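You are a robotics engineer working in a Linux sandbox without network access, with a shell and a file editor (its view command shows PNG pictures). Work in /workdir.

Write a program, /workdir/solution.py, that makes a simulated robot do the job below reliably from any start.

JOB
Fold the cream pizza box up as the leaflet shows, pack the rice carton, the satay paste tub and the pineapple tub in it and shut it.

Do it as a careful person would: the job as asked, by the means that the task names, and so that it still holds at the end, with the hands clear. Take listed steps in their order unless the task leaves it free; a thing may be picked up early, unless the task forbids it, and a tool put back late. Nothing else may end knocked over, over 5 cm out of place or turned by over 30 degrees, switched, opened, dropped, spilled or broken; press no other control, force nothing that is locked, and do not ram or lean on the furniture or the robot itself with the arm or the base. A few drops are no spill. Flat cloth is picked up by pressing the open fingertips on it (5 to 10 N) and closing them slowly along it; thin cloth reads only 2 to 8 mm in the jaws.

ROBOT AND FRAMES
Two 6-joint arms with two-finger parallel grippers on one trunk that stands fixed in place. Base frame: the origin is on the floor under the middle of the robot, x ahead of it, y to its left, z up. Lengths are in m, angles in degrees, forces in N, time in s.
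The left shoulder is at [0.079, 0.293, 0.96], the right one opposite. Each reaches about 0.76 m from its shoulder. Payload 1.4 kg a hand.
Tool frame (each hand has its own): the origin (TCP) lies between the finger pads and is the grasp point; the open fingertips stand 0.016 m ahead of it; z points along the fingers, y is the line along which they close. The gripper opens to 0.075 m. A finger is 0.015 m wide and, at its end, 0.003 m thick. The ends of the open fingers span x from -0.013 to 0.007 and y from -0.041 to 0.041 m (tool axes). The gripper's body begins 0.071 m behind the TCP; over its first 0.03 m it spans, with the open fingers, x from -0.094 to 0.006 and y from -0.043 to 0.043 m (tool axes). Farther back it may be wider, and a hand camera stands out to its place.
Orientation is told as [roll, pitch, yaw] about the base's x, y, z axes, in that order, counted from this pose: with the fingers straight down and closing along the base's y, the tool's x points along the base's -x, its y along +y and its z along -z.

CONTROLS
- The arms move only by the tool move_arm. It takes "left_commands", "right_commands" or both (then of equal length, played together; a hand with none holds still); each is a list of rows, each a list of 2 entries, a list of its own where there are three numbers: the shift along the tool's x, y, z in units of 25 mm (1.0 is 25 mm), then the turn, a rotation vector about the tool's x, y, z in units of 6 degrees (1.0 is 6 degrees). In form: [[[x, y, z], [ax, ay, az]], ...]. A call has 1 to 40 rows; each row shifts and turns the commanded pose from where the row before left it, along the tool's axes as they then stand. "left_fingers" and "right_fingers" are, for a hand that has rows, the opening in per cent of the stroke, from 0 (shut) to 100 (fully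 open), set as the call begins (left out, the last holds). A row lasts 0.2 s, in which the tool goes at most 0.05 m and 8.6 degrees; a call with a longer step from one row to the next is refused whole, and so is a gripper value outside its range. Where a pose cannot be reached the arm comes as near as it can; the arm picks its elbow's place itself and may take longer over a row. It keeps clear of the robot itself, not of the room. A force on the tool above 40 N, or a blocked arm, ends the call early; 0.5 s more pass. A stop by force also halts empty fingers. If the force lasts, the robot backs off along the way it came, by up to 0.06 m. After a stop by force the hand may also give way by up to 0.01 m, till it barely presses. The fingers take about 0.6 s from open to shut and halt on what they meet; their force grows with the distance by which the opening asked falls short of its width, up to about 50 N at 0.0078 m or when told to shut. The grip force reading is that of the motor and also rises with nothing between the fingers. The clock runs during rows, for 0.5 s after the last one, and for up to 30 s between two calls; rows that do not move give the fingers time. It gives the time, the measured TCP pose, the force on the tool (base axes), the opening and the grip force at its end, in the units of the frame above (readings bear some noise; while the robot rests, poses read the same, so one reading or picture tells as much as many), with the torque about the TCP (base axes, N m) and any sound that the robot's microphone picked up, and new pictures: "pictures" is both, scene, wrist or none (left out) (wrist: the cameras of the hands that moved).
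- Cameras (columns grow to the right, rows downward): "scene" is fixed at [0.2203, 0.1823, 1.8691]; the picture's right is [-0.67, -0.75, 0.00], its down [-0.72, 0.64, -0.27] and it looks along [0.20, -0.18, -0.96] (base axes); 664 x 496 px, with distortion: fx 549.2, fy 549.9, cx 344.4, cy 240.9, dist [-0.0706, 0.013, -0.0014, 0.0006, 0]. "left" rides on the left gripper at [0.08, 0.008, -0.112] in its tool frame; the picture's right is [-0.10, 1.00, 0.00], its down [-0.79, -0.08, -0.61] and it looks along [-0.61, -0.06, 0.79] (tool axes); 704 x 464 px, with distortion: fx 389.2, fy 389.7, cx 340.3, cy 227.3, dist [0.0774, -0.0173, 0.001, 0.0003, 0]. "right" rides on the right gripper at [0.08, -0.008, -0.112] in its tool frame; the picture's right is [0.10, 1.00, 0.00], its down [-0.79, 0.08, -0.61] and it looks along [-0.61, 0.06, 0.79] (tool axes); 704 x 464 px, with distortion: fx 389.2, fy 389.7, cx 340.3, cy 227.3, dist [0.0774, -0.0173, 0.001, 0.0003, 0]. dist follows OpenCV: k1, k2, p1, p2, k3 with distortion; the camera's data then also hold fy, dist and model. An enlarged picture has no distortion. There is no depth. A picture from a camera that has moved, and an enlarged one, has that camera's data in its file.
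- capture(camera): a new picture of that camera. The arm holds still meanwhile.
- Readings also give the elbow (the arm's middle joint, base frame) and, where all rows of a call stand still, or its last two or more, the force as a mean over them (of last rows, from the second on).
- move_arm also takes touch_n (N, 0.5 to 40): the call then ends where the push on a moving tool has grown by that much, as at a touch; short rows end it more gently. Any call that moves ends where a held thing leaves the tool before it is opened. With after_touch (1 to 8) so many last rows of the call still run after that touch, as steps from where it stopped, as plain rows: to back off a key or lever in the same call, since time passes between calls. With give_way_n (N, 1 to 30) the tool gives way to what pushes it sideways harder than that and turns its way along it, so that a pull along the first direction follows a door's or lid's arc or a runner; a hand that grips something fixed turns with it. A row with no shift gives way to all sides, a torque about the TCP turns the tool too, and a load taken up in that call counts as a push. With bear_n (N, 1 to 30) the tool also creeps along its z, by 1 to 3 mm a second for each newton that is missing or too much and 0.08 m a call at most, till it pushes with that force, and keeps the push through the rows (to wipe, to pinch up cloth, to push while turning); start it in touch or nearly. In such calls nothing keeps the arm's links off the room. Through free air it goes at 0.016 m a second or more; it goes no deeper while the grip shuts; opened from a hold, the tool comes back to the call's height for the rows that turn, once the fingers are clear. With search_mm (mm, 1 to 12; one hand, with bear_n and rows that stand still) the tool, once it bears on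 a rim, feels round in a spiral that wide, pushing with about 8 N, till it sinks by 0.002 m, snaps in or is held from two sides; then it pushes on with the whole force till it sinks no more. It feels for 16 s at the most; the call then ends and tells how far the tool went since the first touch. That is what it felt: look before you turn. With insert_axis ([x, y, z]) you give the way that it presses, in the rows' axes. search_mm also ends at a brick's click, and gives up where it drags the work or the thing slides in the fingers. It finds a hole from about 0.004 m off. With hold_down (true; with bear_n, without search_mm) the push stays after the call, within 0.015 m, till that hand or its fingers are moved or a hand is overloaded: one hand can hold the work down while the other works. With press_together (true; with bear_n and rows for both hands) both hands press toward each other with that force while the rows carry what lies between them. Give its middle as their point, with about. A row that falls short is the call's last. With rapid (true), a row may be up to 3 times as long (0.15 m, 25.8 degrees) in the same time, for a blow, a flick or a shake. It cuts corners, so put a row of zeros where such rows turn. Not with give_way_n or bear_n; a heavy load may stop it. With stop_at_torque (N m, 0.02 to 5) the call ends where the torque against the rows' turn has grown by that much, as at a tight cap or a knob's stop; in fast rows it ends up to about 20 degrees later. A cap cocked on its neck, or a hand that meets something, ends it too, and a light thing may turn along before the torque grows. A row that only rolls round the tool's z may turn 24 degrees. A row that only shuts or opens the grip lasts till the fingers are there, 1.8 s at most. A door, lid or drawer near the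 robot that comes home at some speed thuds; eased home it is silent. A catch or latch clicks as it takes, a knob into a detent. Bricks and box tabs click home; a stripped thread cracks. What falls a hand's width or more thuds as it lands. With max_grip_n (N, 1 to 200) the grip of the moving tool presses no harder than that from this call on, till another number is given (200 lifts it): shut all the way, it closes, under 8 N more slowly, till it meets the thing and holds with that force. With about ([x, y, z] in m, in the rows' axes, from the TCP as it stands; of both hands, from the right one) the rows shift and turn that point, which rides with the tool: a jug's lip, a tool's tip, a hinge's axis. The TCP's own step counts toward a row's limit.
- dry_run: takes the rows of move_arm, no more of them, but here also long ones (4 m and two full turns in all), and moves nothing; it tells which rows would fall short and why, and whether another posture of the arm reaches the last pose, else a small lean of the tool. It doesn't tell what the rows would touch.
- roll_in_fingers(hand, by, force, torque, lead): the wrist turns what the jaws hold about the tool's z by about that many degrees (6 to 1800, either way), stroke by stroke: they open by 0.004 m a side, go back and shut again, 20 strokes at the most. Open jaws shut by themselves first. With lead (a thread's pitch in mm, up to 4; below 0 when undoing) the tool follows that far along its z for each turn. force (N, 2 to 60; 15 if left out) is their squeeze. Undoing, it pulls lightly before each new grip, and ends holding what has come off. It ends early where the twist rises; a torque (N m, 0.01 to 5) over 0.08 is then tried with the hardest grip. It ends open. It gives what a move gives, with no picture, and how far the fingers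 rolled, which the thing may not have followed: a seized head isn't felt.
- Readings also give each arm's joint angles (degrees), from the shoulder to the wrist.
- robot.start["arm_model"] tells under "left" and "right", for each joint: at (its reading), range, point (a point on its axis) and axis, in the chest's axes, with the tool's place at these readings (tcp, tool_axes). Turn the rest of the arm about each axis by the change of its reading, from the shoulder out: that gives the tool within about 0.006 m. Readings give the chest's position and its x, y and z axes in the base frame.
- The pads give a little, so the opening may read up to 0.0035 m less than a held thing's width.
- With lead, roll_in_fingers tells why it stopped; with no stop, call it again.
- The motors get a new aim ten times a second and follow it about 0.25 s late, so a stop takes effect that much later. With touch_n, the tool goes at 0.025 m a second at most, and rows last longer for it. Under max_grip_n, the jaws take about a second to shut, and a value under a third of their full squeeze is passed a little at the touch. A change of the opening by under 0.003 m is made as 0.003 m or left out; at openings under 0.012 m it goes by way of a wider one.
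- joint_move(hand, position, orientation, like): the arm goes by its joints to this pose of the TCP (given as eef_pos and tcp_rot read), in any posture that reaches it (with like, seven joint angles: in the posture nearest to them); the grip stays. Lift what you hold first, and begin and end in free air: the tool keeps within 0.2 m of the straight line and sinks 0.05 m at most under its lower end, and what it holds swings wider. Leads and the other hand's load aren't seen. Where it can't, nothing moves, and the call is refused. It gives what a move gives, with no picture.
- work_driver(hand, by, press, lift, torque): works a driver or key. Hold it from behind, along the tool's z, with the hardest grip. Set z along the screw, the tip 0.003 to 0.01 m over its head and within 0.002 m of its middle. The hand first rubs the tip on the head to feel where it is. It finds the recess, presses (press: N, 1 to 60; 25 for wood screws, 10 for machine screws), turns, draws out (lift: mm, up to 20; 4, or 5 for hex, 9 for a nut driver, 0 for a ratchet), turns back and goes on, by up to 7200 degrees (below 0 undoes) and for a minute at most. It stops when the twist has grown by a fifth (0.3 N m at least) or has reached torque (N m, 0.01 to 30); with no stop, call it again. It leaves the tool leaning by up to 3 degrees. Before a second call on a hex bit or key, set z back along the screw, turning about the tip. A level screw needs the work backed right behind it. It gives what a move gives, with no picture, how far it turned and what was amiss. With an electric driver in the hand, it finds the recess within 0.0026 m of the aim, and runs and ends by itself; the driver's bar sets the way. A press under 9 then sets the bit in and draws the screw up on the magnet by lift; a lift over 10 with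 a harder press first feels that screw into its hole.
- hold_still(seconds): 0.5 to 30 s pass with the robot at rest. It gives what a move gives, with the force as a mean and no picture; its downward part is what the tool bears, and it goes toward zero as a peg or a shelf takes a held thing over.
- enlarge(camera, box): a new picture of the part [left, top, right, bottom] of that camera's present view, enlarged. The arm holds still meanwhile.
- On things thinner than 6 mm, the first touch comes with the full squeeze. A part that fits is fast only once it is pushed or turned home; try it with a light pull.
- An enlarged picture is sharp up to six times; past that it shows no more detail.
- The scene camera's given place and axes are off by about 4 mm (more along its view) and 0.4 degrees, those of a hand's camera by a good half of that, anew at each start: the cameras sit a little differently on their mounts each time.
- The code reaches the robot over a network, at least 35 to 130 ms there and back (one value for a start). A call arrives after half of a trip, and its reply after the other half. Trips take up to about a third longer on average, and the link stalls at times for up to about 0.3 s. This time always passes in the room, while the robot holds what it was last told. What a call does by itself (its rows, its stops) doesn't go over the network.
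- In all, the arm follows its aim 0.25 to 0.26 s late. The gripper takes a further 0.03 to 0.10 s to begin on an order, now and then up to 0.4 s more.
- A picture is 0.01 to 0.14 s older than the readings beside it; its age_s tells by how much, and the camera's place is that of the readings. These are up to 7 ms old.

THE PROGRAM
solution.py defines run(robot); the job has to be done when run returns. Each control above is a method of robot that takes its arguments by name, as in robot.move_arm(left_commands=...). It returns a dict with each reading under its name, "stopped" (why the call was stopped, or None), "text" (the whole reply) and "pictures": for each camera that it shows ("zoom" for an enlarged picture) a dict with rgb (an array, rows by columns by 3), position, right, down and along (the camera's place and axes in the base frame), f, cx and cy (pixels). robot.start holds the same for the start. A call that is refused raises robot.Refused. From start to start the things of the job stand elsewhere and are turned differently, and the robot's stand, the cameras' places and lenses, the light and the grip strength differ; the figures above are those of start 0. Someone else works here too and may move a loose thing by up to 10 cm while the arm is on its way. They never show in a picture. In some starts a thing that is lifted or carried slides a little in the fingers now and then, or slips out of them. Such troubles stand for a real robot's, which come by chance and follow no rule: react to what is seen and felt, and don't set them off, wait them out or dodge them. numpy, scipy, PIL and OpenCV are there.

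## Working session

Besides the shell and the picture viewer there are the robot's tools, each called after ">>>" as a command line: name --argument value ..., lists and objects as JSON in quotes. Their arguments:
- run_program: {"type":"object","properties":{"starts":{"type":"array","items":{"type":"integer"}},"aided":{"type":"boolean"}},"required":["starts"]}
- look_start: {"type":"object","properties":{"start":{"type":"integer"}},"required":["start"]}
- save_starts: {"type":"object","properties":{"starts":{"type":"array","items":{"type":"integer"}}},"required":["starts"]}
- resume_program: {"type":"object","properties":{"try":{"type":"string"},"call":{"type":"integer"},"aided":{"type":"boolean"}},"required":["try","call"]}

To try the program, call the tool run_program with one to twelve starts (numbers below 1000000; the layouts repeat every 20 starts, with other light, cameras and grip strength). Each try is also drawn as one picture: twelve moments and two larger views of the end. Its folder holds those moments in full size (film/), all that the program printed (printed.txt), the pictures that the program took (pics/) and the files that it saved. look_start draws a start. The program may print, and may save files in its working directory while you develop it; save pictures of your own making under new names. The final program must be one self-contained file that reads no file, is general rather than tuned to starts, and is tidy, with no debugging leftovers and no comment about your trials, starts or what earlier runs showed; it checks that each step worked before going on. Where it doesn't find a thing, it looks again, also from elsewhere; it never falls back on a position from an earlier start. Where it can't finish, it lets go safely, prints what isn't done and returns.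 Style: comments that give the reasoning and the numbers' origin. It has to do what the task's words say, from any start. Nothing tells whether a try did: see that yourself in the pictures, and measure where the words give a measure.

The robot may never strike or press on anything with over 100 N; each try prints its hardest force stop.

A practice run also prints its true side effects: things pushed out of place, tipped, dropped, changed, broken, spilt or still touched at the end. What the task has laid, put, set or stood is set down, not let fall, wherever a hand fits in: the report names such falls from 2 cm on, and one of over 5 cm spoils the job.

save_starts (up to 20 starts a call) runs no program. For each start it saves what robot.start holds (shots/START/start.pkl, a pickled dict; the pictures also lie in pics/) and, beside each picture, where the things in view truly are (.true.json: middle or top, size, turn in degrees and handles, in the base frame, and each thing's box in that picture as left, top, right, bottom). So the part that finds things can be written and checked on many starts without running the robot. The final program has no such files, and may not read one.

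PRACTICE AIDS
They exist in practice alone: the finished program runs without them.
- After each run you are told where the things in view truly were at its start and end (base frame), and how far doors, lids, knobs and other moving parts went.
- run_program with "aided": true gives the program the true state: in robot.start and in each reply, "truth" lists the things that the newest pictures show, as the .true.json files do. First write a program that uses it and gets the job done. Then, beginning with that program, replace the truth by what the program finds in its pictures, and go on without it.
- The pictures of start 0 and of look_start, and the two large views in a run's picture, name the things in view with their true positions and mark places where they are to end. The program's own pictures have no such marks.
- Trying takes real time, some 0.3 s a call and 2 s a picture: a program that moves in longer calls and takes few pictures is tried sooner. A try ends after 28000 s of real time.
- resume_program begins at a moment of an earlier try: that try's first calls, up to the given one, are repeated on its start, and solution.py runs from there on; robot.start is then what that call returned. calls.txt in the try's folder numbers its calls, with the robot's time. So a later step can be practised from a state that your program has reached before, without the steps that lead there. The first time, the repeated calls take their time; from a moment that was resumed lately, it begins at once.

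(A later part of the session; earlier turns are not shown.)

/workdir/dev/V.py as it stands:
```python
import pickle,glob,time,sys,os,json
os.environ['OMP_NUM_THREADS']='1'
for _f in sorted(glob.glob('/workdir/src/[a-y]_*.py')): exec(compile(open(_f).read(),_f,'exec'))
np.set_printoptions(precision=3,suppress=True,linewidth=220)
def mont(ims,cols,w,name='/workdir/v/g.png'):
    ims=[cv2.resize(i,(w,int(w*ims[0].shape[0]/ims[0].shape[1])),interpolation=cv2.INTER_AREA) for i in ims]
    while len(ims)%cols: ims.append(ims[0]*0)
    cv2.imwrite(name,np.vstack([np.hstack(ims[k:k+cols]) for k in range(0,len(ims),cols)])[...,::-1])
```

```bash
cd /workdir; cat src/h_bench.py src/i_ways.py
```

```text
# ------------------------------------------------------------------------------------------ moving and looking

class Bench:
    """The robot with all that it knows: the room, the box and its own errors."""

    def __init__(self, robot):
        self.rig, self.room, self.box = Rig(robot), Room(), None
        self.left, self.right = self.arms = self.rig.arms
        self.rng = np.random.default_rng(0)
        self.scene, self.scene_errors = Camera.told(robot.start['pictures']['scene']), np.zeros(6)
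        self.rests = {arm: rest_aim(arm.told, self.scene.position) for arm in self.arms}
        self.tints, self.sightings, self.guesses = {}, [], []
        self.grip = self.held_at = self.carrier = None      # how and where the tray is held; the arm with a thing in it
        self.mounts = {arm: carried(Camera.told(robot.start['pictures'][arm.name]), arm.read_pose(),
                                    (np.zeros(3), np.eye(3))) for arm in self.arms}
        self.fingers = {arm: mount.cover(hand_solids(np.zeros(3), np.eye(3), STROKE), 10)
                        for arm, mount in self.mounts.items()}

    def card(self):
        """Where card stands up, or may do so as far as is known."""
        return np.vstack([NO_LOAD] + [box.raised() for box in [self.box] + self.guesses if box])

    def go(self, arm, aim, opening, load=NO_LOAD):
        """Takes an arm through the air to an aim, and checks that it has arrived. A fast arm cuts corners, so the
        pieces close to the card are straight and slow."""
        arm.trim = np.zeros(6)
        space = Space(arm, self.room, self.card(), opening, load)
        start, end = (None if len(load) else space.standoff(*at) for at in
                      ((arm.now(), arm.read('finger_gap')), (aim, opening)))
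        if start:
            arm.move(start, step=0.02)
        for last_try in (False, True):
            if not arm.in_step:
                arm.get_in_step()
            over = end or aim
            corners = self.route(arm, ik(arm.foot, over.p, over.R)[0], opening, load)
            try:
                arm.move(*paced(arm.foot, corners)[:-1], over, opening=None if len(load) else opening, step=0.049)
                now = arm.now()
                if norm(now.p - over.p) < 0.02 and norm(turned(now.R, over.R)) < 5:
                    break
                arm.in_step = False
                raise OutOfReach(f'the {arm.name} arm has not arrived')
            except OutOfReach:
                if last_try:
                    raise
        if end:
            arm.move(aim, step=0.02)

    def make_room(self, way):
        """Sends the other arm to rest if it is idle and near any posture of this way."""
        other = way.arm.other
        if not other.busy and arms_gap(way.bodies[:, :, None], other.bodies()).min() < ROOMY:
            with self.staying(way.arm):
                self.rest(other)

    def approach(self, way):
        way.arm.used.append(ik(way.arm.foot, way.aims[0].p, way.aims[0].R)[0])
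        self.make_room(way)
        self.go(way.arm, way.hover, way.opening)

    def route(self, arm, goal, opening, load):
        """A clear way for an arm; the other one, if idle and in the way, is sent to rest."""
        for last_try in (arm.other.busy, True):
            space = Space(arm, self.room, self.card(), opening, load)
            if last_try or arms_gap(Posture(arm.foot, goal).capsules(opening), space.other).min() > ROOMY:
                corners = space.route(np.clip(arm.joints(), Q_MIN, Q_MAX), goal, self.rng)
                if corners is not None:
                    return corners
            if last_try:
                raise OutOfReach(f'no clear way for the {arm.name} arm')
            with self.staying(arm):
                self.rest(arm.other)

    def rest(self, arm):
        self.go(arm, self.rests[arm], STROKE)

    @staticmethod
    @contextmanager
    def staying(arm):
        was, arm.busy = arm.busy, True
        try:
            yield
        finally:
            arm.busy = was

    def take(self, arm=None, of=None):
        """A picture from an arm's camera, or from the scene camera, enlarged to the points of."""
        name, robot = arm.name if arm else 'scene', self.rig.robot
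        if of is None:
            picture = robot.capture(camera=name)['pictures'][name]
        else:
            pixels, size = self.scene.nudged(self.scene_errors).project(of), self.scene.size
            half = size * min(((np.ptp(pixels, axis=0) + 40) / size).max(), 1) / 2
            middle = np.clip((pixels.min(0) + pixels.max(0)) / 2, half, size - half)
            part = np.r_[middle - half, middle + half].astype(int).tolist()
            picture = robot.enlarge(camera=name, box=part)['pictures']['zoom']
        shot, solids = Shot(picture, arm), [TRUNK]
        for each in self.arms:
            posture, gap = Posture(each.foot, each.joints()), each.read('finger_gap')
            solids += hand_solids(posture.p, posture.R, gap, 1 if each is arm else len(PALM))
            solids += [(ends[:, None] + radius * block(*[(-1, 1)] * 3)).reshape(-1, 3) for ends, radius, link in
                       zip(posture.capsules(gap), CAPSULE_RADIUS, CAPSULE_LINK) if link != 3 and each is not arm]
        view = View(shot.camera(arm.errors if arm else self.scene_errors), solids, self.tints.get(name))
        view.shot, self.tints[name] = shot, view.tint
        return view

    def viewpoints(self, arm, points, reach=(0.2, 0.4), height=0.0):
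        """Clear postures from which the arm's camera sees the points; how well (to 1); where the camera then is."""
        a, b, c, d, e, f = self.rng.random((6, 2500))
        mount, steep = self.mounts[arm], col(35 + 53 * a)
        sight = heading(360 * b) * cosd(steep) - UP * sind(steep)
        eye = points.mean(0) - sight * col(np.interp(c, (0, 1), reach))
        # The fingers hide the picture's lower part, so the middle of the points is put above that of the picture.
        R = axes(sight, heading(360 * d)) @ turn(np.c_[-22 * e, 30 * f - 15, 0 * e]) @ mount.R.T
        p = eye - R @ mount.position
        q, margin = ik(arm.foot, p, R)
        keep = (margin > 8) & (p[:, 2] > TABLE + height) & (R[:, 2, 2] < -0.3)
        p, R, q, eye = p[keep], R[keep], q[keep], eye[keep]
        keep = Space(arm, self.room, self.card(), STROKE).measure(q)[0].min(1) > ROOMY + 0.005
        p, R, q, eye = p[keep], R[keep], q[keep], eye[keep]
        points = points[::len(points) // 60 + 1]
        pixels, rays = mount.project((points - p[:, None]) @ R), points - eye[:, None]
        column, row = np.moveaxis(np.clip(pixels.astype(int), 0, mount.size - 1), -1, 0)
        seen = mount.sees(pixels, 15) & ~self.fingers[arm][row, column] & (unit(rays)[..., 2] < -0.4)
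        if self.box:
            seen &= ~self.box.hides(eye[:, None], points + 0 * rays)
        return q, (seen * np.minimum(0.28 / norm(rays), 1)).mean(1), eye

    def visit(self, arm, q):
        posture = Posture(arm.foot, q)
        self.go(arm, Aim(posture.p, posture.R), STROKE)
        return self.take(arm)

    def glance(self, arm, points, unlike=(), **options):
        """A picture of the points from a good place close by, not in the scene camera's way nor like these views."""
        q, worth, eye = self.viewpoints(arm, points, **options)
        if not len(q):
            return self.take(arm)
        middle, arm_beads = points.mean(0), beads(Posture(arm.foot, q).capsules(STROKE))
        in_the_way = segment_gap(arm_beads, arm_beads, middle, self.scene.position).min(1)
        worth = worth - 0.008 * (abs(q - arm.joints()) / PACE).max(1) - 1.5 * np.maximum(0.14 - in_the_way, 0)
        for view in unlike:
            worth -= 0.5 * np.maximum(1 - norm(unit(eye - middle) - unit(view.camera.position - middle)) / 0.7, 0)
        for best in np.argsort(-worth)[:3]:
            with suppress(OutOfReach):
                return self.visit(arm, q[best])
        return self.take(arm)

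    def tour(self, arm, points, count):
        """Pictures of the points from postures as unlike each other as may be."""
        q, worth, _ = self.viewpoints(arm, points, (0.22, 0.5), 0.11)
        good = np.argsort(-worth)[:max(30, (worth > 0.6 * worth.max(initial=0)).sum())]
        chosen = list(good[:1])
        while 0 < len(chosen) < count:
            unlike = norm((q[good, None] - q[chosen]) / [30, 30, 30, 30, 25, 70]).min(1)
            chosen.append(good[np.argmax(unlike * worth[good])])
        views = []
        while chosen:
            chosen.sort(key=lambda k: -(abs(q[k] - arm.joints()) / PACE).max())
            with suppress(OutOfReach):
                views.append(self.visit(arm, q[chosen.pop()]))
        return views

    def find_blank(self):
        """Searches the table for the flat blank: with the scene camera, and with the hands' if that leaves doubt."""
        for arm in sorted(self.arms, key=lambda arm: -arm.side * arm.command[0][1]):
            self.rest(arm)
        views = [self.take()]
        for arm in (self.left, self.right, self.left, None):
            box, score = seek_box(views, Box(WORKPLACE), 180, 0.45)
            if score > 0.6 or not arm:      # a blank in full view scores 0.8, other light things under 0.5
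                break
            area = WORKPLACE.at(block((-100, 0, 100), 80 + 120 * arm.side + A([-120, 0, 120]), (0,)))
            views.append(self.glance(arm, area, views[1:], reach=(0.35, 0.5), height=0.15))
        self.box = blank_in(views[0], box)

    def calibrate(self, count, rough):
        """Both arms tour the flat blank; the errors are then fitted to these and all earlier sightings of it."""
        rim = np.vstack([self.box.at(name, flat[~crease]) for name, (flat, _, crease) in EDGES.items()])
        for arm in self.arms:
            self.rest(arm)
        views = [self.take(of=rim)]
        for arm in self.arms:
            views += self.tour(arm, rim, count)
            self.rest(arm)
        views.append(self.take(of=rim))
        before, after = (blank_in(view, seek_box([view], self.box, 21, 0.12)[0]) for view in (views[0], views[-1]))
        if norm(before.cloud() - after.cloud()).max() > 0.005:
            raise Setback('the blank was moved while it was being measured')
        for first in (rough, False):
            found = [(view.shot, self.box.frame, sight_blank(view, self.box, first)) for view in views]
            found = [(shot, frame, *sight) for shot, frame, sight in found if sight]
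            if min(sum(sighting[0].arm is arm for sighting in found) for arm in self.arms) < count / 2:
                raise Setback('the hands do not see the blank where it was thought to be')
            errors, frames = fit_errors(self.rig, self.sightings + found)
            self.box = Box(frames[-1])
            for view in views:
                view.camera = view.shot.camera(errors[view.shot.arm])
        for arm in self.arms:
            arm.errors, arm.foot = errors[arm], Foot(arm.side, errors[arm][18:])
        self.scene_errors, self.sightings = errors[None], self.sightings + found
        return views

    def find_room(self, views):
        """Surveys the room in these views and in more from the right hand, and notes where the things stand."""
        views.append(self.take())
        for attempt in range(4):
            missing = self.room.survey(views, self.box)
            if attempt and not missing:
                break
            area = (self.room.board or Frame(0.42, -0.2, 0)).at(block((-70, 0, 70), (-120, -60, 0, 60, 120), (30,)))
            views.append(self.glance(self.right, area, views[-1:]))
        else:
            raise GiveUp('finding the ' + ' and the '.join(missing))
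        views = [views[-1], self.take(of=self.room.board.at(block((-120, 120), (-170, 170), (0,))))]
        for item in self.room.items:
            if not any(self.spot(item, view, self.room.board, 0.2) for view in views[::-1]):
                self.find(item)

    def footing(self, frame):
        """The height of what a thing at this place stands on."""
        if block_gap(frame.origin + 0.001 * UP, self.room.board, BOARD_SIZE) < 0:
            return TABLE + BOARD_SIZE[2]
        return TABLE + CARD / 1000 * (abs(self.box.frame.local(frame.origin)[:2]).max() < 85)

    def spot(self, item, view, near, within):
        """Looks for a thing in a view, and notes its place if it is seen."""
        others = [other for other in self.room.items if other.frame and other is not item]
        for reach in (within, 0.015):       # what it stands on is known only once it has been found
            foot = self.footing(near)
            score, near = item.seek(view, near.origin, reach, foot, others)
        if score > 0.5:     # a label scores 0.7 to 0.95
            item.frame, item.foot = near, foot
        return score > 0.5

    def find(self, item):
        """Searches all round the board and the box for a thing, with the scene camera and then with the hands'."""
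        item.frame, places = None, [self.room.board, self.box.frame]
        middle = Frame(*np.mean([place.origin[:2] for place in places], 0), 0)
        for arm in self.arms:
            self.rest(arm)
        view = self.take(of=middle.at(block((-250, 250), (-330, 330), (0,))))
        if self.spot(item, view, middle, 0.4):
            return
        for arm, place in zip((self.right, self.right, self.right, self.left), places + [middle, self.box.frame]):
            area = place.at(block((-120, 0, 120), (-120, 0, 120), (30,)))
            if self.spot(item, self.glance(arm, area, reach=(0.28, 0.45)), place, 0.25):
                return
        raise GiveUp('finding the ' + item.name)

    def confirm(self, arm):
        """Checks, just before a hand comes down, that the box still is where it was seen."""
        if not self.grip:
            seen = self.track([self.take(arm), self.take(of=self.box.cloud())], self.box, None)
            if norm(seen.cloud(['base']) - self.box.cloud(['base'])).max() > 0.007:
                self.box = seen
                raise Moved('the box has been moved')

    def views_of(self, box, names):
        """Pictures of the named panels: two from the hands that are free, and the scene camera's."""
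        points = np.vstack([box.at(name, EDGES[name][0]) for name in names])
        free, views = [arm for arm in self.arms if not arm.busy], []
        free.sort(key=lambda arm: -arm.now().point[2])
        for arm in (free * 2)[:2]:
            views.append(self.glance(arm, points, views))
        return views + [self.take(of=box.cloud())]

    def track(self, views, box, doubts):
        """The box as these views have it. With doubts None, only its place is in question."""
        ranges = [{name: (low, high) for name, (low, _, high) in doubt.items()} for doubt in doubts or ()]
        best, far = fit_box(views, box, ranges), box if self.grip else seek_box(views, box, 30, 0.13)[0]
        if norm(far.cloud() - best.cloud()).max() > 0.008 and not self.grip:
            other = fit_box(views, far, ranges)
            best = other if agreement(views, other) > max(agreement(views, best) + 0.04, 0.45) else best
        return best if doubts is None else mended(views, best)

    def look(self, *doubts):
        """Measures the box anew. A doubt gives, for a crease that has just been bent or for two in a row, the least,
        the expected and the greatest angle."""
        low, self.box, high = (self.box.bent({name: angles[k] for doubt in doubts for name, angles in doubt.items()})
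                               for k in range(3))
        self.guesses = [low, high]
        names = [member for doubt in doubts for member in family(next(iter(doubt)))]
        for least in (0.5, 0.45, 0.35):     # a true fit scores 0.55 to 0.95, a false one under 0.3
            views = self.views_of(self.box, names + ['side-', 'side+', 'front', 'back'] if names else CREASES)
            seen = self.track(views, self.box, doubts)
            if agreement(views, seen) > least:
                self.box, self.guesses = seen, []
                return
            self.search()
        raise GiveUp('finding the box')

    def search(self):
        """Finds the box roughly, anywhere near and however folded, in the scene camera's picture."""
        for arm in self.arms:
            if not arm.busy:
                with suppress(OutOfReach):
                    self.rest(arm)
        far = self.box if self.grip else seek_box([self.take()], self.box, 45, 0.2)[0]
        views = [self.take(of=np.vstack([self.box.cloud(), far.cloud()]))]
        seen = max((mended(views, fit_box(views, box, [])) for box in (self.box, far)),
                   key=lambda box: agreement(views, box))
        if agreement(views, seen) > 0.4:
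            self.box = seen

    def look_afresh(self):
        self.search()
        self.look()


# ------------------------------------------------------------------------------------ choosing hands and postures
# Each step says where a fingertip has to go and how hard it has to push. Which hand does it, and how that hand is
# turned, is chosen among some thousand candidates, since two hands at one small box leave little room.

def upright_hands(frame, leans, towards, spins, places=(0,)):
    """Tool axes with the camera's side toward spin, leaned toward a direction; with the lean and place of each."""
    lean, toward, spin, place = grid(leans, towards, spins, places)
    keep = (lean > 0) | (toward == towards[0])
    lean, toward, spin, place = lean[keep], toward[keep] + frame.place[2], spin[keep] + frame.place[2], place[keep]
    return turn(heading(toward + 90), lean) @ axes(-UP, heading(spin)), lean, place.astype(int)


class Pads:
    """Candidate postures in which one finger's pad faces along the level direction d.

    tilt: how far the fingers point along d; lean: how far the hand leans aside, camera low; place: a free number.
    """

    def __init__(self, d, opening, tilts, leans, places=(0,), sides=(-1, 1)):
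        self.tilt, self.lean, side, self.place = grid(tilts, leans, sides, places)
        z, x = d * col(sind(self.tilt)) - UP * col(cosd(self.tilt)), col(side) * np.cross(UP, d)
        c, s = col(cosd(self.lean)), col(sind(self.lean))
        self.R = axes(z * c - x * s, x * c + z * s)
        self.tip = np.c_[0.005 * np.sign(self.lean), -np.sign(self.R[:, :, 1] @ d) * opening / 2, 0.015 + 0 * side]


class Way:
    """One arm's part in a step: it comes through the air to hover, works through the aims and ends at exit."""

    def __init__(self, arm, opening, aims, cost, bodies, number):
        self.arm, self.opening, self.cost, self.bodies, self.number = arm, opening, cost, bodies, number
        self.hover, *self.aims, self.exit = aims


class Ways:
    """Of the candidates (first axis) for leading the tool point tip through points (second axis), those that the arm
    can go, cheapest first.

    It begins at enter from the first point, and ends at leave[1] from point number leave[0]. card: points of the
    box that the hand has to keep clear of, except within spare of the tip. but: an item that it may touch.
    """

    def __init__(self, arm, room, R, tip, points, forces, cost, opening=0.0, enter=0.03 * UP, leave=(0, 0.03 * UP),
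                 card=NO_LOAD, spare=0.0, clear=0.003, but=None):
        shape = len(R), points.shape[-2], 3
        rows = np.r_[0, :shape[1], leave[0]]
        R = np.broadcast_to(R if R.ndim == 4 else R[:, None], shape + (3,))[:, rows]
        tip, points, forces = (np.broadcast_to(v, shape)[:, rows] for v in (tip[..., None, :], points, forces))
        points[:, 0] += enter
        points[:, -1] += leave[1]
        forces[:, [0, -1]] = 0
        p = points - apply(R, tip)
        q, margin = ik(arm.foot, p, R)
        low = (p[..., 2:] + R[..., 2, :] @ HAND_CORNERS.T).min((1, 2)) - TABLE
        i = np.flatnonzero((margin.min(1) > 5) & (low > 0.012))
        posture = Posture(arm.foot, q[i])
        pull = posture.pull(forces[i], tip[i])
        pushed = arm.as_read(q[i]) + pull
        margin = np.minimum(margin[i], np.minimum(pushed - Q_MIN, Q_MAX - pushed).min(-1) + 3).min(1)
        offset = norm(apply(posture.J[..., :3, :], np.radians(pull)))
        unused = (slack(forces[i]) - offset).min(1)     # friction may ask for another 20 to 30 mm
        bodies = np.stack([posture.capsules(opening), Posture(arm.told, pushed).capsules(opening)], 1)
        tight = body_gap(bodies).min((1, 2))
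        cost = (cost + np.zeros(len(p)))[i] + 0.3 * np.maximum(15 - margin, 0) + 30 * offset.max(1) + \
            100 * np.maximum(0.03 - unused, 0) + 250 * np.maximum(0.015 - tight, 0) + \
            sum(3 * (abs(q[i, 1] - old).max(1) < 15) for old in arm.shunned)
        k = np.flatnonzero((margin > 5) & (unused > 0) & (tight > 0.003))
        k = k[np.argsort(cost[k])][:1200]
        k = k[(room.gap(beads(bodies[k, 0]), but) - BEAD_RADIUS).min((1, 2)) > 0.004]
        for part in np.array_split(card[np.argsort(-card[:, 2])], len(card) // 150 + 1):
            for j in range(1, shape[1] + 1):
                at = i[k], j
                k = k[hand_gap(p[at], R[at], opening, part, tip[at], spare) > clear]
        self.arm, self.opening, self.cost, self.bodies, self.numbers = arm, opening, cost[k], bodies[k], i[k]
        self.poses = [v[i[k]] for v in (p, R, forces, tip)]

    def __getitem__(self, k):
        aims = [Aim(*v) for v in zip(*(v[k] for v in self.poses))]
        return Way(self.arm, self.opening, aims, self.cost[k], self.bodies[k], self.numbers[k])


def pair(options, together=False):
    """The cheapest two ways, one for each arm, that keep apart: by 12 mm if possible.

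    The second arm stands at its one aim while the first works, unless they move together.
    """
    best, found = 40, None
    for first, second in options:
        last = first.bodies.shape[2] - 1
        rows = sorted(range(last + 1), key=lambda j: j not in (last - 1, last // 2))
        checks = [(kind, j, j if together else 1) for j in rows for kind in (0, 1)] + [(0, last, -1)]
        for w, own in enumerate(first.cost[:20]):
            left, gap = np.arange(len(second.cost)), np.ones(len(second.cost))
            for kind, j, k in checks + [(None,) * 3]:
                cost = own + second.cost[left] + 1000 * np.maximum(0.012 - gap, 0)
                keep = (cost < best) & (gap > 0.002)
                left, gap, cost = left[keep], gap[keep], cost[keep]
                if not len(left):
                    break
                if kind is None:
                    best, found = cost.min(), (first[w], second[left[cost.argmin()]])
                    found[0].cost = best
                else:
                    gap = np.minimum(gap, arms_gap(second.bodies[left, kind, k], first.bodies[w, kind, j]))
    if not found:
        raise NoWay('the two hands find no room')
    return found


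def cheapest(*options):
    options = [ways for ways in options if len(ways.cost)]
    if not options:
        raise NoWay('no posture reaches')
    return min(options, key=lambda ways: ways.cost[0])[0]


def holds(arm, room, frame, spots, force, card, leans=(0, 15, 30, 45)):
    """Ways to hold the box down with shut fingertips at one of the spots: x, y (mm) and a cost."""
    R, lean, place = upright_hands(frame, leans, range(0, 360, 45), range(0, 360, 30), range(len(spots)))
    x, y, cost = A(spots, float)[place].T
    return Ways(arm, room, R, TIP, frame.at(np.c_[x, y, CARD + 0 * x])[:, None], force, cost + 0.02 * lean,
                card=thinned(card[card[:, 2] > TABLE + 0.005], 0.006), clear=0.005)


@contextmanager
def held_down(bench, hold):
    """One hand presses the box on the table for as long as the other works."""
    arm, aim = hold.arm, hold.aims[0]
    bench.approach(hold)
    bench.confirm(arm)
    arm.move(aim.off(0.008 * UP))
    arm.settle()
    arm.move(aim.off(), aim.off(force=-5 * UP), step=0.004)
    arm.move(aim, step=0.01)
    with bench.staying(arm):
        yield
    arm.move(aim.off(force=-2 * UP), hold.exit, step=0.012)


def catch_edge(bench, way, out, flat):
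    """Sets a fingertip down beside a cut edge, on the table if the card lies flat, and brings its pad to bear on it."""
    arm, aim, down = way.arm, way.aims[0], -2.0 * UP * flat
    bench.approach(way)
    beside = out * ((way.hover.p - aim.p) @ out)
    arm.move(aim.off(beside + 0.008 * UP))
    arm.settle()
    arm.move(aim.off(beside), aim.off(beside, down), step=0.003)
    arm.move(aim.off(force=aim.force + down), step=0.004)


def ease_back(way, to, out):
    """Lets the card spring back slowly as far as aim number to, and leaves it sideways."""
    aims = [aim.off(force=aim.force / 2) for aim in way.aims[:to:-1]]
    way.arm.move(*aims, way.aims[to].off(AWAY * out), way.exit, step=0.02)


BESIDE, AWAY = 0.009, 0.018     # m from an edge at which a finger comes down and goes up: over twice the aiming error
LEANS = (0, 15, 30, 42)
```

```bash
cd /workdir; cat src/j_tray.py src/n_run.py
```

```text
# ------------------------------------------------------------------------------------------------ folding the tray
# A crease keeps about 0.58 of what it has been bent beyond 14 degrees. The long ones take about 0.25 N m, an ear's
# 0.07 N m; the forces below are these over the lever, plus what keeps a pad from slipping (friction about 1).

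def plan_tip(bench, box, s):
    """A flat side is too short to be lifted by its edge against its crease. So it is held down instead, and the whole
    blank is swung up about that crease by the opposite edge, at five times the lever."""
    frame, far, rise = box.frame, 'side' + MARK[-s], A([0, 3, 6, 10, 15, 21, 28, 35, 42, 50])
    d, pivot, swing = s * frame.ex, frame.at(s * 81.5, 0, 1.5), turn(s * frame.ey, rise)
    rest = box.cloud(apart_from('side' + MARK[s])) - pivot
    card = np.vstack([pivot + rest @ turn(s * frame.ey, a).T for a in (25, 58)])
    forces = apply(swing, d * col(np.interp(rise, (20, 50), (7, 4))) + UP * col(np.minimum(2, rise / 5)))
    options = []
    for middle in (30, -20):    # the push has to aim at the holding finger, or the blank spins about it
        pads = Pads(d, 0.06, (8, 14), LEANS, (middle - 30, middle, middle + 30))
        edge = box.at(far, np.c_[-s * 126.3 + 0 * pads.place, pads.place, 1 + 0 * pads.place])
        points = pivot + apply(swing, (edge - pivot)[:, None]) - UP * np.clip(0.0448 * sind(box[far]), 0, 0.01)
        cost = 0.05 * abs(pads.tilt - 14) + 0.03 * pads.lean + 0.015 * abs(pads.place - 20)
        # The crease levers the side up about its outer part, which therefore has to lie on the table.
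        spots = [(s * 94, y, 0.02 * abs(y - 30)) for y in (middle - 20, middle, middle + 20)
                 if bench.room.inside(frame.at(s * 118, y, 0)) > 0]
        options += [(Ways(arm, bench.room, pads.R, pads.tip, points, forces, cost, 0.06, 0.03 * UP - BESIDE * d,
                          (3, 0.04 * UP - AWAY * d)), holds(arm.other, bench.room, frame, spots, -20 * UP, card))
                    for arm in bench.arms if spots]
    return pair(options)


def tip_blank(bench, s):
    way, hold = planned(bench, plan_tip, s)
    out, side = -s * bench.box.frame.ex, 'side' + MARK[s]
    with held_down(bench, hold):
        catch_edge(bench, way, out, bench.box['side' + MARK[-s]] < 5)
        way.arm.move(*way.aims[1:], step=0.01, rest=5)
        ease_back(way, 3, out)
    bench.look({side: (0, 21, 45)})


def plan_side(bench, box, s):
    """A pad takes the side's edge from outside, then its face, and lays it nearly flat on the base."""
    frame, side, out = box.frame, 'side' + MARK[s], s * box.frame.ex
    angles = np.r_[np.arange(box[side], 171, 12), 176]
    along, normal = out * col(cosd(angles)) + UP * col(sind(angles)), UP * col(cosd(angles)) - out * col(sind(angles))
    edge = 44.8 * along - 1.5 * normal - (UP + sind(8) * out) * col(np.interp(angles, (60, 90), (16, 9)))
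    face = col(np.interp(angles, (90, 130, 176), (36, 38, 36))) * along - 2.5 * normal
    path = edge + (face - edge) * col(np.clip((angles - 78) / 12, 0, 1))
    path[:, 2] = np.maximum(path[:, 2], 0.5)
    forces = col(np.interp(angles, (60, 100), (6, 7.5))) * normal - col(np.interp(angles, (20, 60), (4, 0))) * along
    others = box.raised(apart_from(side))
    card = np.vstack([others] + [box.bent({side: a}).cloud(family(side)) for a in (90, 115, 140, 170)])
    options, sprung = [], int(np.searchsorted(angles, 88))
    for arm in bench.arms:      # each hand keeps to its own end of the box
        pads = Pads(-out, 0.045, (4, 8, 12), LEANS, (20, 45, 65))
        points = frame.at(s * 81.5, 0, 1.5) + (path + (arm.side * col(pads.place) * frame.ey)[:, None]) / 1000
        cost = 0.1 * abs(pads.tilt - 8) + 0.02 * pads.lean + 0.02 * pads.place
        spots = [(s * x, -arm.side * y, 0.03 * y + 0.04 * (15 - x)) for x in (15, -10) for y in (15, 40, 65)]
        options.append((Ways(arm, bench.room, pads.R, pads.tip, points, forces, cost, 0.045, 0.03 * UP + 0.012 * out,
                             (sprung, 0.04 * UP + AWAY * out), others, 0.014, 0.002),
                        holds(arm.other, bench.room, frame, spots, 4 * out - 22 * UP, card)))
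    return *pair(options), sprung


def raise_side(bench, s):
    way, hold, sprung = planned(bench, plan_side, s)
    arm, first, out = way.arm, way.aims[0], s * bench.box.frame.ex
    with held_down(bench, hold):
        bench.approach(way)
        arm.move(first.off(0.012 * out))
        arm.settle()
        arm.move(first.off(force=-4 * out), step=0.005)
        arm.lead(way.aims)
        arm.push(way.aims[-1].off(force=-14 * UP), step=0.01, rest=5)
        arm.move(*[aim.off() for aim in way.aims[:sprung:-1]], way.aims[sprung].off(AWAY * out), way.exit, step=0.012)
    # Pressed on the front and back walls, the ears may have been bent outward.
    bench.look({'side' + MARK[s]: (5, 83, 110)}, *({end + ' ear' + MARK[s]: (-45, -7, 10)} for end in ('front', 'back')))


# The shut fingers' edges, as points about the tip (mm): whichever of them leads is what meets a panel.
FINGER_EDGES = np.vstack([np.linspace((x, s * y, 0), (far, s * wide, back), 34) for s in (-1, 1) for x, y, far, wide, back in
                          ((6, 3, 7, 25, -68), (-6, 3, -94, 20, -51), (0, 3, -30, 25, -68), (-6, 0, -94, 0, -51))])


def leading(points, panel):
    """Of each row of points (flat frame), the one that meets the panel first when they come from outside."""
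    return points[np.arange(len(points)), np.where(panel.depth(points) > 0, points[..., 2], -99).argmax(-1)]


def plan_ear(bench, box, ear):
    """Shut fingertips sweep the ear round from outside, low down, so that they do not tip the side outward."""
    frame, s, end = box.frame, 1 if ear[-1] == '+' else -1, 1 if 'back' in ear else -1
    angles = steps(min(box[ear], 60) - 16, 156, 20)
    R, lean, follow = upright_hands(frame, (0, 12, 24, 36), range(0, 360, 30), range(0, 360, 20), range(4))
    R = turn(UP, s * end * 0.3 * np.outer(follow, angles - 70)) @ R[:, None]
    reachable = [ik(arm.foot, frame.at(s * 60, end * 80, 35), R[:, [0, -1]])[1].min(1) > -15 for arm in bench.arms]
    R, lean, follow = (v[np.any(reachable, 0)] for v in (R, lean, follow))
    spot, swept = A([s * 95, end * 124, 0]), box.bent({ear: angles})
    panel_axes = swept.placed(ear)[0]
    contact = np.stack([leading(spot + FINGER_EDGES @ np.swapaxes(R[:, k], 1, 2) @ panel_axes[k], PANELS[ear])
                        for k in range(len(angles))], 1)
    points = swept.at(ear, spot) - contact[..., 2:] * panel_axes[..., 2] / 1000
    lever = abs(contact[..., 1]) - 83.5
    tipping = (abs(contact[..., 0]) - 81.5) / np.maximum(lever, 1) * cosd(angles)   # torque on the side per that on the ear
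    cost = 6 * np.maximum(tipping.max(1) - 0.35, 0) + 1.5 * np.maximum(-tipping.min(1) - 0.35, 0) + \
        0.1 * contact[..., 2].mean(1) + 0.01 * lean + 0.15 * follow
    keep, sprung = (lever.min(1) > 18) & (cost < 9), int(np.searchsorted(angles, 58))
    others = box.raised(apart_from(ear))
    card = np.vstack([others] + [box.bent({ear: a}).cloud([ear]) for a in (60, 110, 150)])
    spots = [(x, -end * y, 0.005 * abs(y - 50) + 0.01 * abs(x)) for x in (-35, 0, 35) for y in (15, 50, 108)]
    return *pair((Ways(arm, bench.room, R[keep], TIP, points[keep], 1.5 * panel_axes[..., 2], cost[keep], 0.0, 0.05 * UP,
                       (sprung, 0.05 * UP), others), holds(arm.other, bench.room, frame, spots, -12 * UP, card, (0, 20, 40)))
                 for arm in bench.arms), sprung


def fold_ear(bench, ear):
    way, hold, sprung = planned(bench, plan_ear, ear)
    arm, side = way.arm, PANELS[ear].parent
    with held_down(bench, hold):
        bench.approach(way)
        arm.move(way.aims[0].off())
        arm.settle(1)
        arm.lead(way.aims[1:], tries=2)
        bench.rig.wait(5)       # the crease gives a little more while it is held
        arm.move(*[aim.off() for aim in way.aims[sprung:][::-1]], way.exit, step=0.02)
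    bench.look({side: (bench.box[side] - 25, bench.box[side] - 4, bench.box[side] + 8), ear: (-45, 88, 115)})


def plan_rock(bench, box, wall):
    """Flat card gives a pad next to no hold. So the tray is pinched by an ear and rocked over the wall's crease: the
    table then bends the wall, which afterwards stands up enough for a finger to get under it."""
    frame, end, rise = box.frame, 1 if wall == 'back' else -1, steps(0, 56, 7.5)
    pivot, swing = frame.at(0, end * 86.5, 1.5), turn(-end * frame.ex, rise)
    pads, options = Pads(frame.ey, 0.0, (0,), (-25, -12, 0, 12, 25)), []
    for s in (-1, 1):
        ear = f'{wall} ear{MARK[s]}'
        point = box.bent({ear: 90}).at(ear, (s * 99, end * 108, 1.5))
        clear = hand_gap(point - pads.R @ TIP, pads.R, 0.036, box.raised(apart_from(ear)))
        keep = clear > 0.005
        options.append(Ways(bench.left if end > 0 else bench.right, bench.room, swing @ pads.R[keep, None], TIP,
                            pivot + swing @ (point - pivot), -UP * col(np.interp(rise, (0, 14), (2, 9))),
                            (0.04 * abs(pads.lean) - 100 * np.minimum(clear, 0.012) + 1.2)[keep], 0.036,
                            0.045 * UP, (0, 0.045 * UP)))
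    return cheapest(*options),


def pinch_card(bench, way):
    arm, aim = way.arm, way.aims[0].off()
    bench.approach(way)
    bench.confirm(arm)
    arm.move(aim.off(0.75 * (way.hover.p - aim.p)))
    arm.settle()
    arm.move(aim, step=0.01)
    arm.settle(1)
    if not 0.001 < arm.grip(0.0, max_grip_n=200) < 0.006:       # the card reads 2 mm
        raise Setback('the card is not between the fingers')


def rock_tray(bench, wall):
    way, = planned(bench, plan_rock, wall)
    bench.rest(way.arm.other)
    pinch_card(bench, way)
    with suppress(Blocked):     # told only when the rows are through
        way.arm.move(*way.aims, step=0.012, rest=10)
    way.arm.move(*[aim.off(force=aim.force / 3) for aim in way.aims[::-1]], way.aims[0].off(), step=0.02)
    way.arm.grip(0.03, rest=2)
    way.arm.move(way.exit, step=0.015)
    bench.look({wall: (-2, 21, 45)})


def plan_push(bench, box, path):
    """The leading fingertip's way along a path: y and z (mm), its push along y and z (N), the fingers' opening (mm)
    and how far they point toward the box (degrees)."""
    frame, pads = box.frame, Pads(box.frame.ey, 0.0, (0, 6), (-25, -12, 0, 12, 25), (-40, -10, 20))
    y, z, _, _, opening, tilt = path.T
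    middles = frame.at(np.c_[0 * y, y - opening / 2 * cosd(tilt), z - opening / 2 * sind(tilt)])
    cost = 0.2 * pads.tilt + 0.08 * abs(pads.lean) + 0.03 * abs(pads.place + 10)
    card = np.vstack([box.raised(), box.bent({'front': 90, 'top': 0, 'inner': 0}).cloud(family('front'))])
    spots = [(x, y, 0.01 * abs(y - 30) + 0.01 * abs(x)) for x in (-35, 0, 35) for y in (5, 30, 55)]
    walls, enter = box.raised(['side-', 'side+', 'back ear-', 'back ear+']), 0.02 * (UP - frame.ey)
    return pair((Ways(arm, bench.room, turn(frame.ex, tilt) @ pads.R[:, None], pads.tip,
                      middles + (col(pads.place) * frame.ex)[:, None] / 1000, path[:, 2:4] @ [frame.ey, UP], cost,
                      opening[0] / 1000, enter, (-1, UP * (0.105 - z[-1] / 1000)), walls, 0.0, 0.006),
                 holds(arm.other, bench.room, frame, spots, -2 * frame.ey - 14 * UP, card)) for arm in bench.arms)


# Pushed over in one go, the front strip would drive the ears inward and jam on them. So it is first only curled into
# a hook, and let go. The hook then comes down on the ears from above while the wall still leans out, which presses
# them level. The other finger brings the wall upright, and the first takes the inner wall down. A hook that has been
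# closed before hangs low, and is brought over the ears by its wall.
CURL = [(-112, 84, 3, 1, 0, 8), (-84, 84, 3, 0, 0, 0), (-70, 81, 4, -1, 0, 0), (-59, 77, 4.5, -2, 0, 0),
        (-52, 70, 3.5, -4, 0, 0), (-51, 62, 1, -6, 0, 0), (-55, 54, -1, -7, 0, 0), (-58, 45, -2, -8, 0, 0)]
UNCURL = [(-62, 62, 0, -2, 0, 0), (-80, 76, 0, 0, 0, 0), (-112, 84, 0, 0, 0, 0)]
OPEN_HOOK = [(-116, 80, 0, 0, 56, 0), (-90, 78, 0, 0, 56, 0), (-72, 72, 1, -1, 56, 0), (-57, 61, 1, -2, 56, 0),
             (-52, 51, 1, -3, 56, 0), (-49, 42, 1, -5, 51, 0)]
LOW_HOOK = [(-90, 55, 0, 0, 56, 24), (-78, 53, 0, -2, 56, 24), (-64, 51, 1, -2, 56, 24), (-46, 44, 2, -3, 56, 24),
            (-48, 40, 2, -4, 47, 12)]
LOCK = [(-50, 36, 0, -5, 41, 0), (-54, 32, 0, -6, 35, 0), (-58, 24, 0, -6, 30, 0), (-62, 15, 0, -4, 26, 0)]


def hook(box):
    """How far the inner wall is turned over against the front wall."""
    return box['top'] + box['inner']


def plan_curl(bench, box):
    """The shut fingers first point under the strip's edge, and come upright as it rises."""
    rise = steps(min(box['front'], 55), 62, 9)
    push = np.minimum((rise - rise[0]) / 4, 3)
    start = np.c_[-87 - 95 * cosd(rise), 95 * sind(rise) - 11, push, push / 2, 0 * rise, np.interp(rise, (30, 62), (28, 16))]
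    return plan_push(bench, box, np.vstack([start, CURL, UNCURL]))


def curl_front(bench):
    way, hold = planned(bench, plan_curl)
    arm, curl, uncurl = way.arm, -len(CURL + UNCURL), -len(UNCURL)
    with held_down(bench, hold):
        bench.approach(way)
        arm.move(way.aims[0].off(-0.02 * bench.box.frame.ey))
        arm.settle()
        arm.move(*way.aims[:curl + 1], step=0.005)
        arm.lead(way.aims[curl + 1:uncurl], most=10, stuck=0.011)
        bench.rig.wait(3)
        arm.move(*way.aims[uncurl:], way.exit, step=0.015)
    bench.look({'front': (5, 54, 75), 'top': (-5, 52, 85)})


def lock_front(bench):
    path = A((LOW_HOOK if hook(bench.box) > 88 else OPEN_HOOK) + LOCK, float)
    way, hold = planned(bench, plan_push, path)
    arm, clicks = way.arm, bench.rig.clicks
    with held_down(bench, hold):
        bench.approach(way)
        arm.move(way.aims[0])
        arm.settle()
        for aim, opening in zip(way.aims[1:], path[1:, 4] / 1000):
            if opening < 0.04 and arm.now().point[2] > TABLE + 0.044:       # the outer finger would land on the wall
                break
            if abs(opening - arm.read('finger_gap')) > 0.003:
                arm.grip(opening, aim, rest=0, max_grip_n=30)
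            arm.lead([aim], tries=2, most=17)
        if arm.now().point[2] < TABLE + 0.027:
            seat_inner_wall(bench, arm, way.aims[-1])
        arm.move(arm.now().off(0.02 * UP), way.exit, step=0.015)
    if bench.rig.clicks > clicks:
        bench.box = bench.box.bent(TRAY)
        bench.look({'front': (40, 90, 95)})
    else:
        bench.look({'front': (0, 55, 95), 'inner': (-30, 35, 130)})


def seat_inner_wall(bench, arm, last):
    """The inner wall's tabs scrape over the base, so the fingers rise as they shut. Under a push from above and an
    easing grip it then creeps till the tabs find their slots; a fingertip on the wall's top seats it fully."""
    frame, clicks = bench.box.frame, bench.rig.clicks
    pinch = Aim(last.p + 0.003 * UP - frame.ey * (82 + frame.local(last.p)[1]) / 1000, last.R)
    for lift in (2, 5, 8):
        arm.grip(0.024, pinch.off(0.005 * frame.ey - 0.006 * UP), max_grip_n=200)
        if arm.grip(0.0, pinch.off(force=lift * UP), 5) < 0.0115:       # the double wall reads 9 mm
            break
    else:
        arm.grip(0.03, pinch)
        return
    for push, squeezes in ((14, (18, 13, 10, 7, 4)), (22, (30, 18, 13, 10, 7, 4))):
        for squeeze in squeezes:
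            arm.grip(0.0, pinch.off(force=-push * UP), 4, max_grip_n=squeeze)
        if bench.rig.clicks > clicks:
            break
    arm.grip(0.03, pinch, max_grip_n=200)
    arm.move(pinch.off(0.05 * UP))
    if bench.rig.clicks > clicks:
        top = Aim.at(frame.at(frame.local(pinch.point)[0], -83, WALL + CARD), pinch.R)
        arm.grip(0.0, top.off(0.015 * UP))
        arm.settle(1)
        arm.move(top, top.off(force=-18 * UP), step=0.008, rest=3)
        arm.move(top.off(0.02 * UP), step=0.015)


TRAY = dict.fromkeys(family('front') + family('side-') + family('side+'), 90.0)


# --------------------------------------------------------------------------------------------------------- the job

def back_off(bench):
    """Takes the push off both hands, sets down or opens what they hold, and lifts them clear."""
    for arm in sorted(bench.arms, key=lambda arm: arm.busy):
        arm.trim, arm.busy = np.zeros(6), False
        now, gap = arm.now(), float(arm.read('finger_gap'))
        try:
            if arm is bench.carrier and gap > 0.02:
                arm.move(now.off(UP * (TABLE + 0.01 - now.point[2])), step=0.005, touch_n=6)
        except Setback:     # the touch that was wanted
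            now = arm.now()
        for part in (lambda: arm.move(now, step=0.01), lambda: gap > 0.001 and arm.grip(gap + 0.015, max_grip_n=200),
                     lambda: arm.move(now.back(0.03), now.back(0.03).off(0.03 * UP), step=0.012)):
            try:
                part()
            except Setback:
                pass
    if bench.grip:
        bench.box = bench.box.put(Frame(*bench.box.frame.place[:3]))
    bench.grip = bench.carrier = None


def insist(bench, what, step, good=None, fair=None, tries=4):
    """Repeats a step, in other postures if there are any, till it has run through and what is seen or heard tells
    that it is done well; in the end it is enough if it is done fairly."""
    upset = done = False
    for attempt in range(tries + 1):
        for arm in bench.arms:
            arm.shunned, arm.used = arm.shunned + arm.used if attempt else [], []
        try:
            if upset:
                back_off(bench)
                if bench.sightings:     # before they are calibrated, the hands' cameras cannot measure the box
                    bench.look_afresh()
            upset = False
            if good() if good else done:
                return
            if attempt < tries:
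                step()
                done = True
        except Setback as setback:
            print(f'{what}: {setback}')
            upset = True
    if upset or not (fair and fair()):
        raise GiveUp(what)


def bend_to(bench, crease, least, fair, step, *args):
    insist(bench, f'folding the {crease}', lambda: step(bench, *args), lambda: bench.box[crease] > least,
           lambda: bench.box[crease] > fair)


def get_bearings(bench):
    def step():
        bench.find_blank()
        bench.find_room(bench.calibrate(6, True))

    insist(bench, 'finding the blank and what lies round it', step)


def lay_out(bench):
    def step():
        bring(bench, next(places(bench, bench.box, FLAT_YAWS, spare=0.018))[0])
        bench.calibrate(4, False)

    insist(bench, 'laying the blank out', step)


def fold_tray(bench):
    for s in (1, -1):
        bend_to(bench, 'side' + MARK[s], 11, 8, tip_blank, s)
    for s in (1, -1):
        bend_to(bench, 'side' + MARK[s], 72, 62, raise_side, s)
    for ear in ('front ear+', 'front ear-', 'back ear+', 'back ear-'):
        bend_to(bench, ear, 76, 66, fold_ear, ear)
    bend_to(bench, 'front', 15, 11, rock_tray, 'front')
    insist(bench, 'rolling the front wall over', lambda: curl_front(bench), lambda: hook(bench.box) > 43,
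           lambda: hook(bench.box) > 36)
    insist(bench, 'locking the front wall', lambda: lock_front(bench), lambda: bench.rig.clicks >= 2,
           lambda: bench.rig.clicks >= 1)       # each of the two tabs clicks home


def fold_lid(bench):
    bend_to(bench, 'back', 8, 5, rock_tray, 'back')
    insist(bench, 'raising the lid', lambda: raise_lid(bench), lambda: lid_rise(bench.box) > 28)
    for s in (1, -1):
        bend_to(bench, 'wing' + MARK[s], WING_GOOD, 76, fold_wing, s)
    bend_to(bench, 'flap', 58, 50, fold_flap)
    insist(bench, 'setting the tray down', lambda: park(bench))


def fill(bench):
    """A thing that has first to be dragged within reach waits till the others have made room. When all are in, they
    are looked over once more."""
    items = sorted(bench.room.items, key=lambda item: not in_reach(bench, item, item.frame))
    for last_round in (False, True):
        for item in items:
            insist(bench, f'packing the {item.name}', lambda: pack(bench, item), lambda: is_packed(bench, item, 73),
                   lambda: is_packed(bench, item, 79), 1 if last_round and item.packed else 4)
        if not last_round:
            insist(bench, 'looking the things over', lambda: look_over(bench))


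def look_over(bench):
    view = bench.glance(bench.right, bench.box.frame.at(block((-70, 0, 70), (-70, 0, 70), (35,))))
    bench.confirm(bench.right)
    for item in bench.room.items:
        bench.spot(item, view, bench.box.frame, 0.2)
        is_packed(bench, item, 79)


def is_packed(bench, item, within):
    """Whether all of the thing stands within so many mm of the box's middle; the walls are at 80."""
    item.packed = bool(item.frame) and \
        abs(bench.box.frame.local(item.outline(item.frame, item.foot, (0,)))[:, :2]).max() < within
    return item.packed


def close(bench):
    insist(bench, 'shutting the lid', lambda: shut(bench), lambda: bench.box['back'] + bench.box['lid'] > 174)
    for arm in bench.arms:
        bench.rest(arm)


STAGES = [get_bearings, lay_out, fold_tray, fold_lid, fill, close]


def run(robot):
    bench = Bench(robot)
    try:
        for stage in STAGES:
            stage(bench)
    except (GiveUp, Setback, robot.Refused) as failure:
        print(f'Not done: {failure}, and all that comes after it.')
        back_off(bench)
```

```bash
cd /workdir; (time python3 dev/fake.py 0 | tail -30) 2>&1 | cut -c1-200
```

```text
== 0 ok sim 1029 cpu 49 calls 532 pics 99
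get_bearings t=45 cpu=1;slide [440, 180, -4, 0];lay_out t=114 cpu=2;slide [430, 168, 3, 0];fold_tray t=680 cpu=25;carry [410, 68, 9, 0];carry [410, 42, 55, 10];wing+ -> 88 cost 1.1 grip (25, 0);carry 

real	0m50.040s
user	0m49.081s
sys	0m0.854s
```

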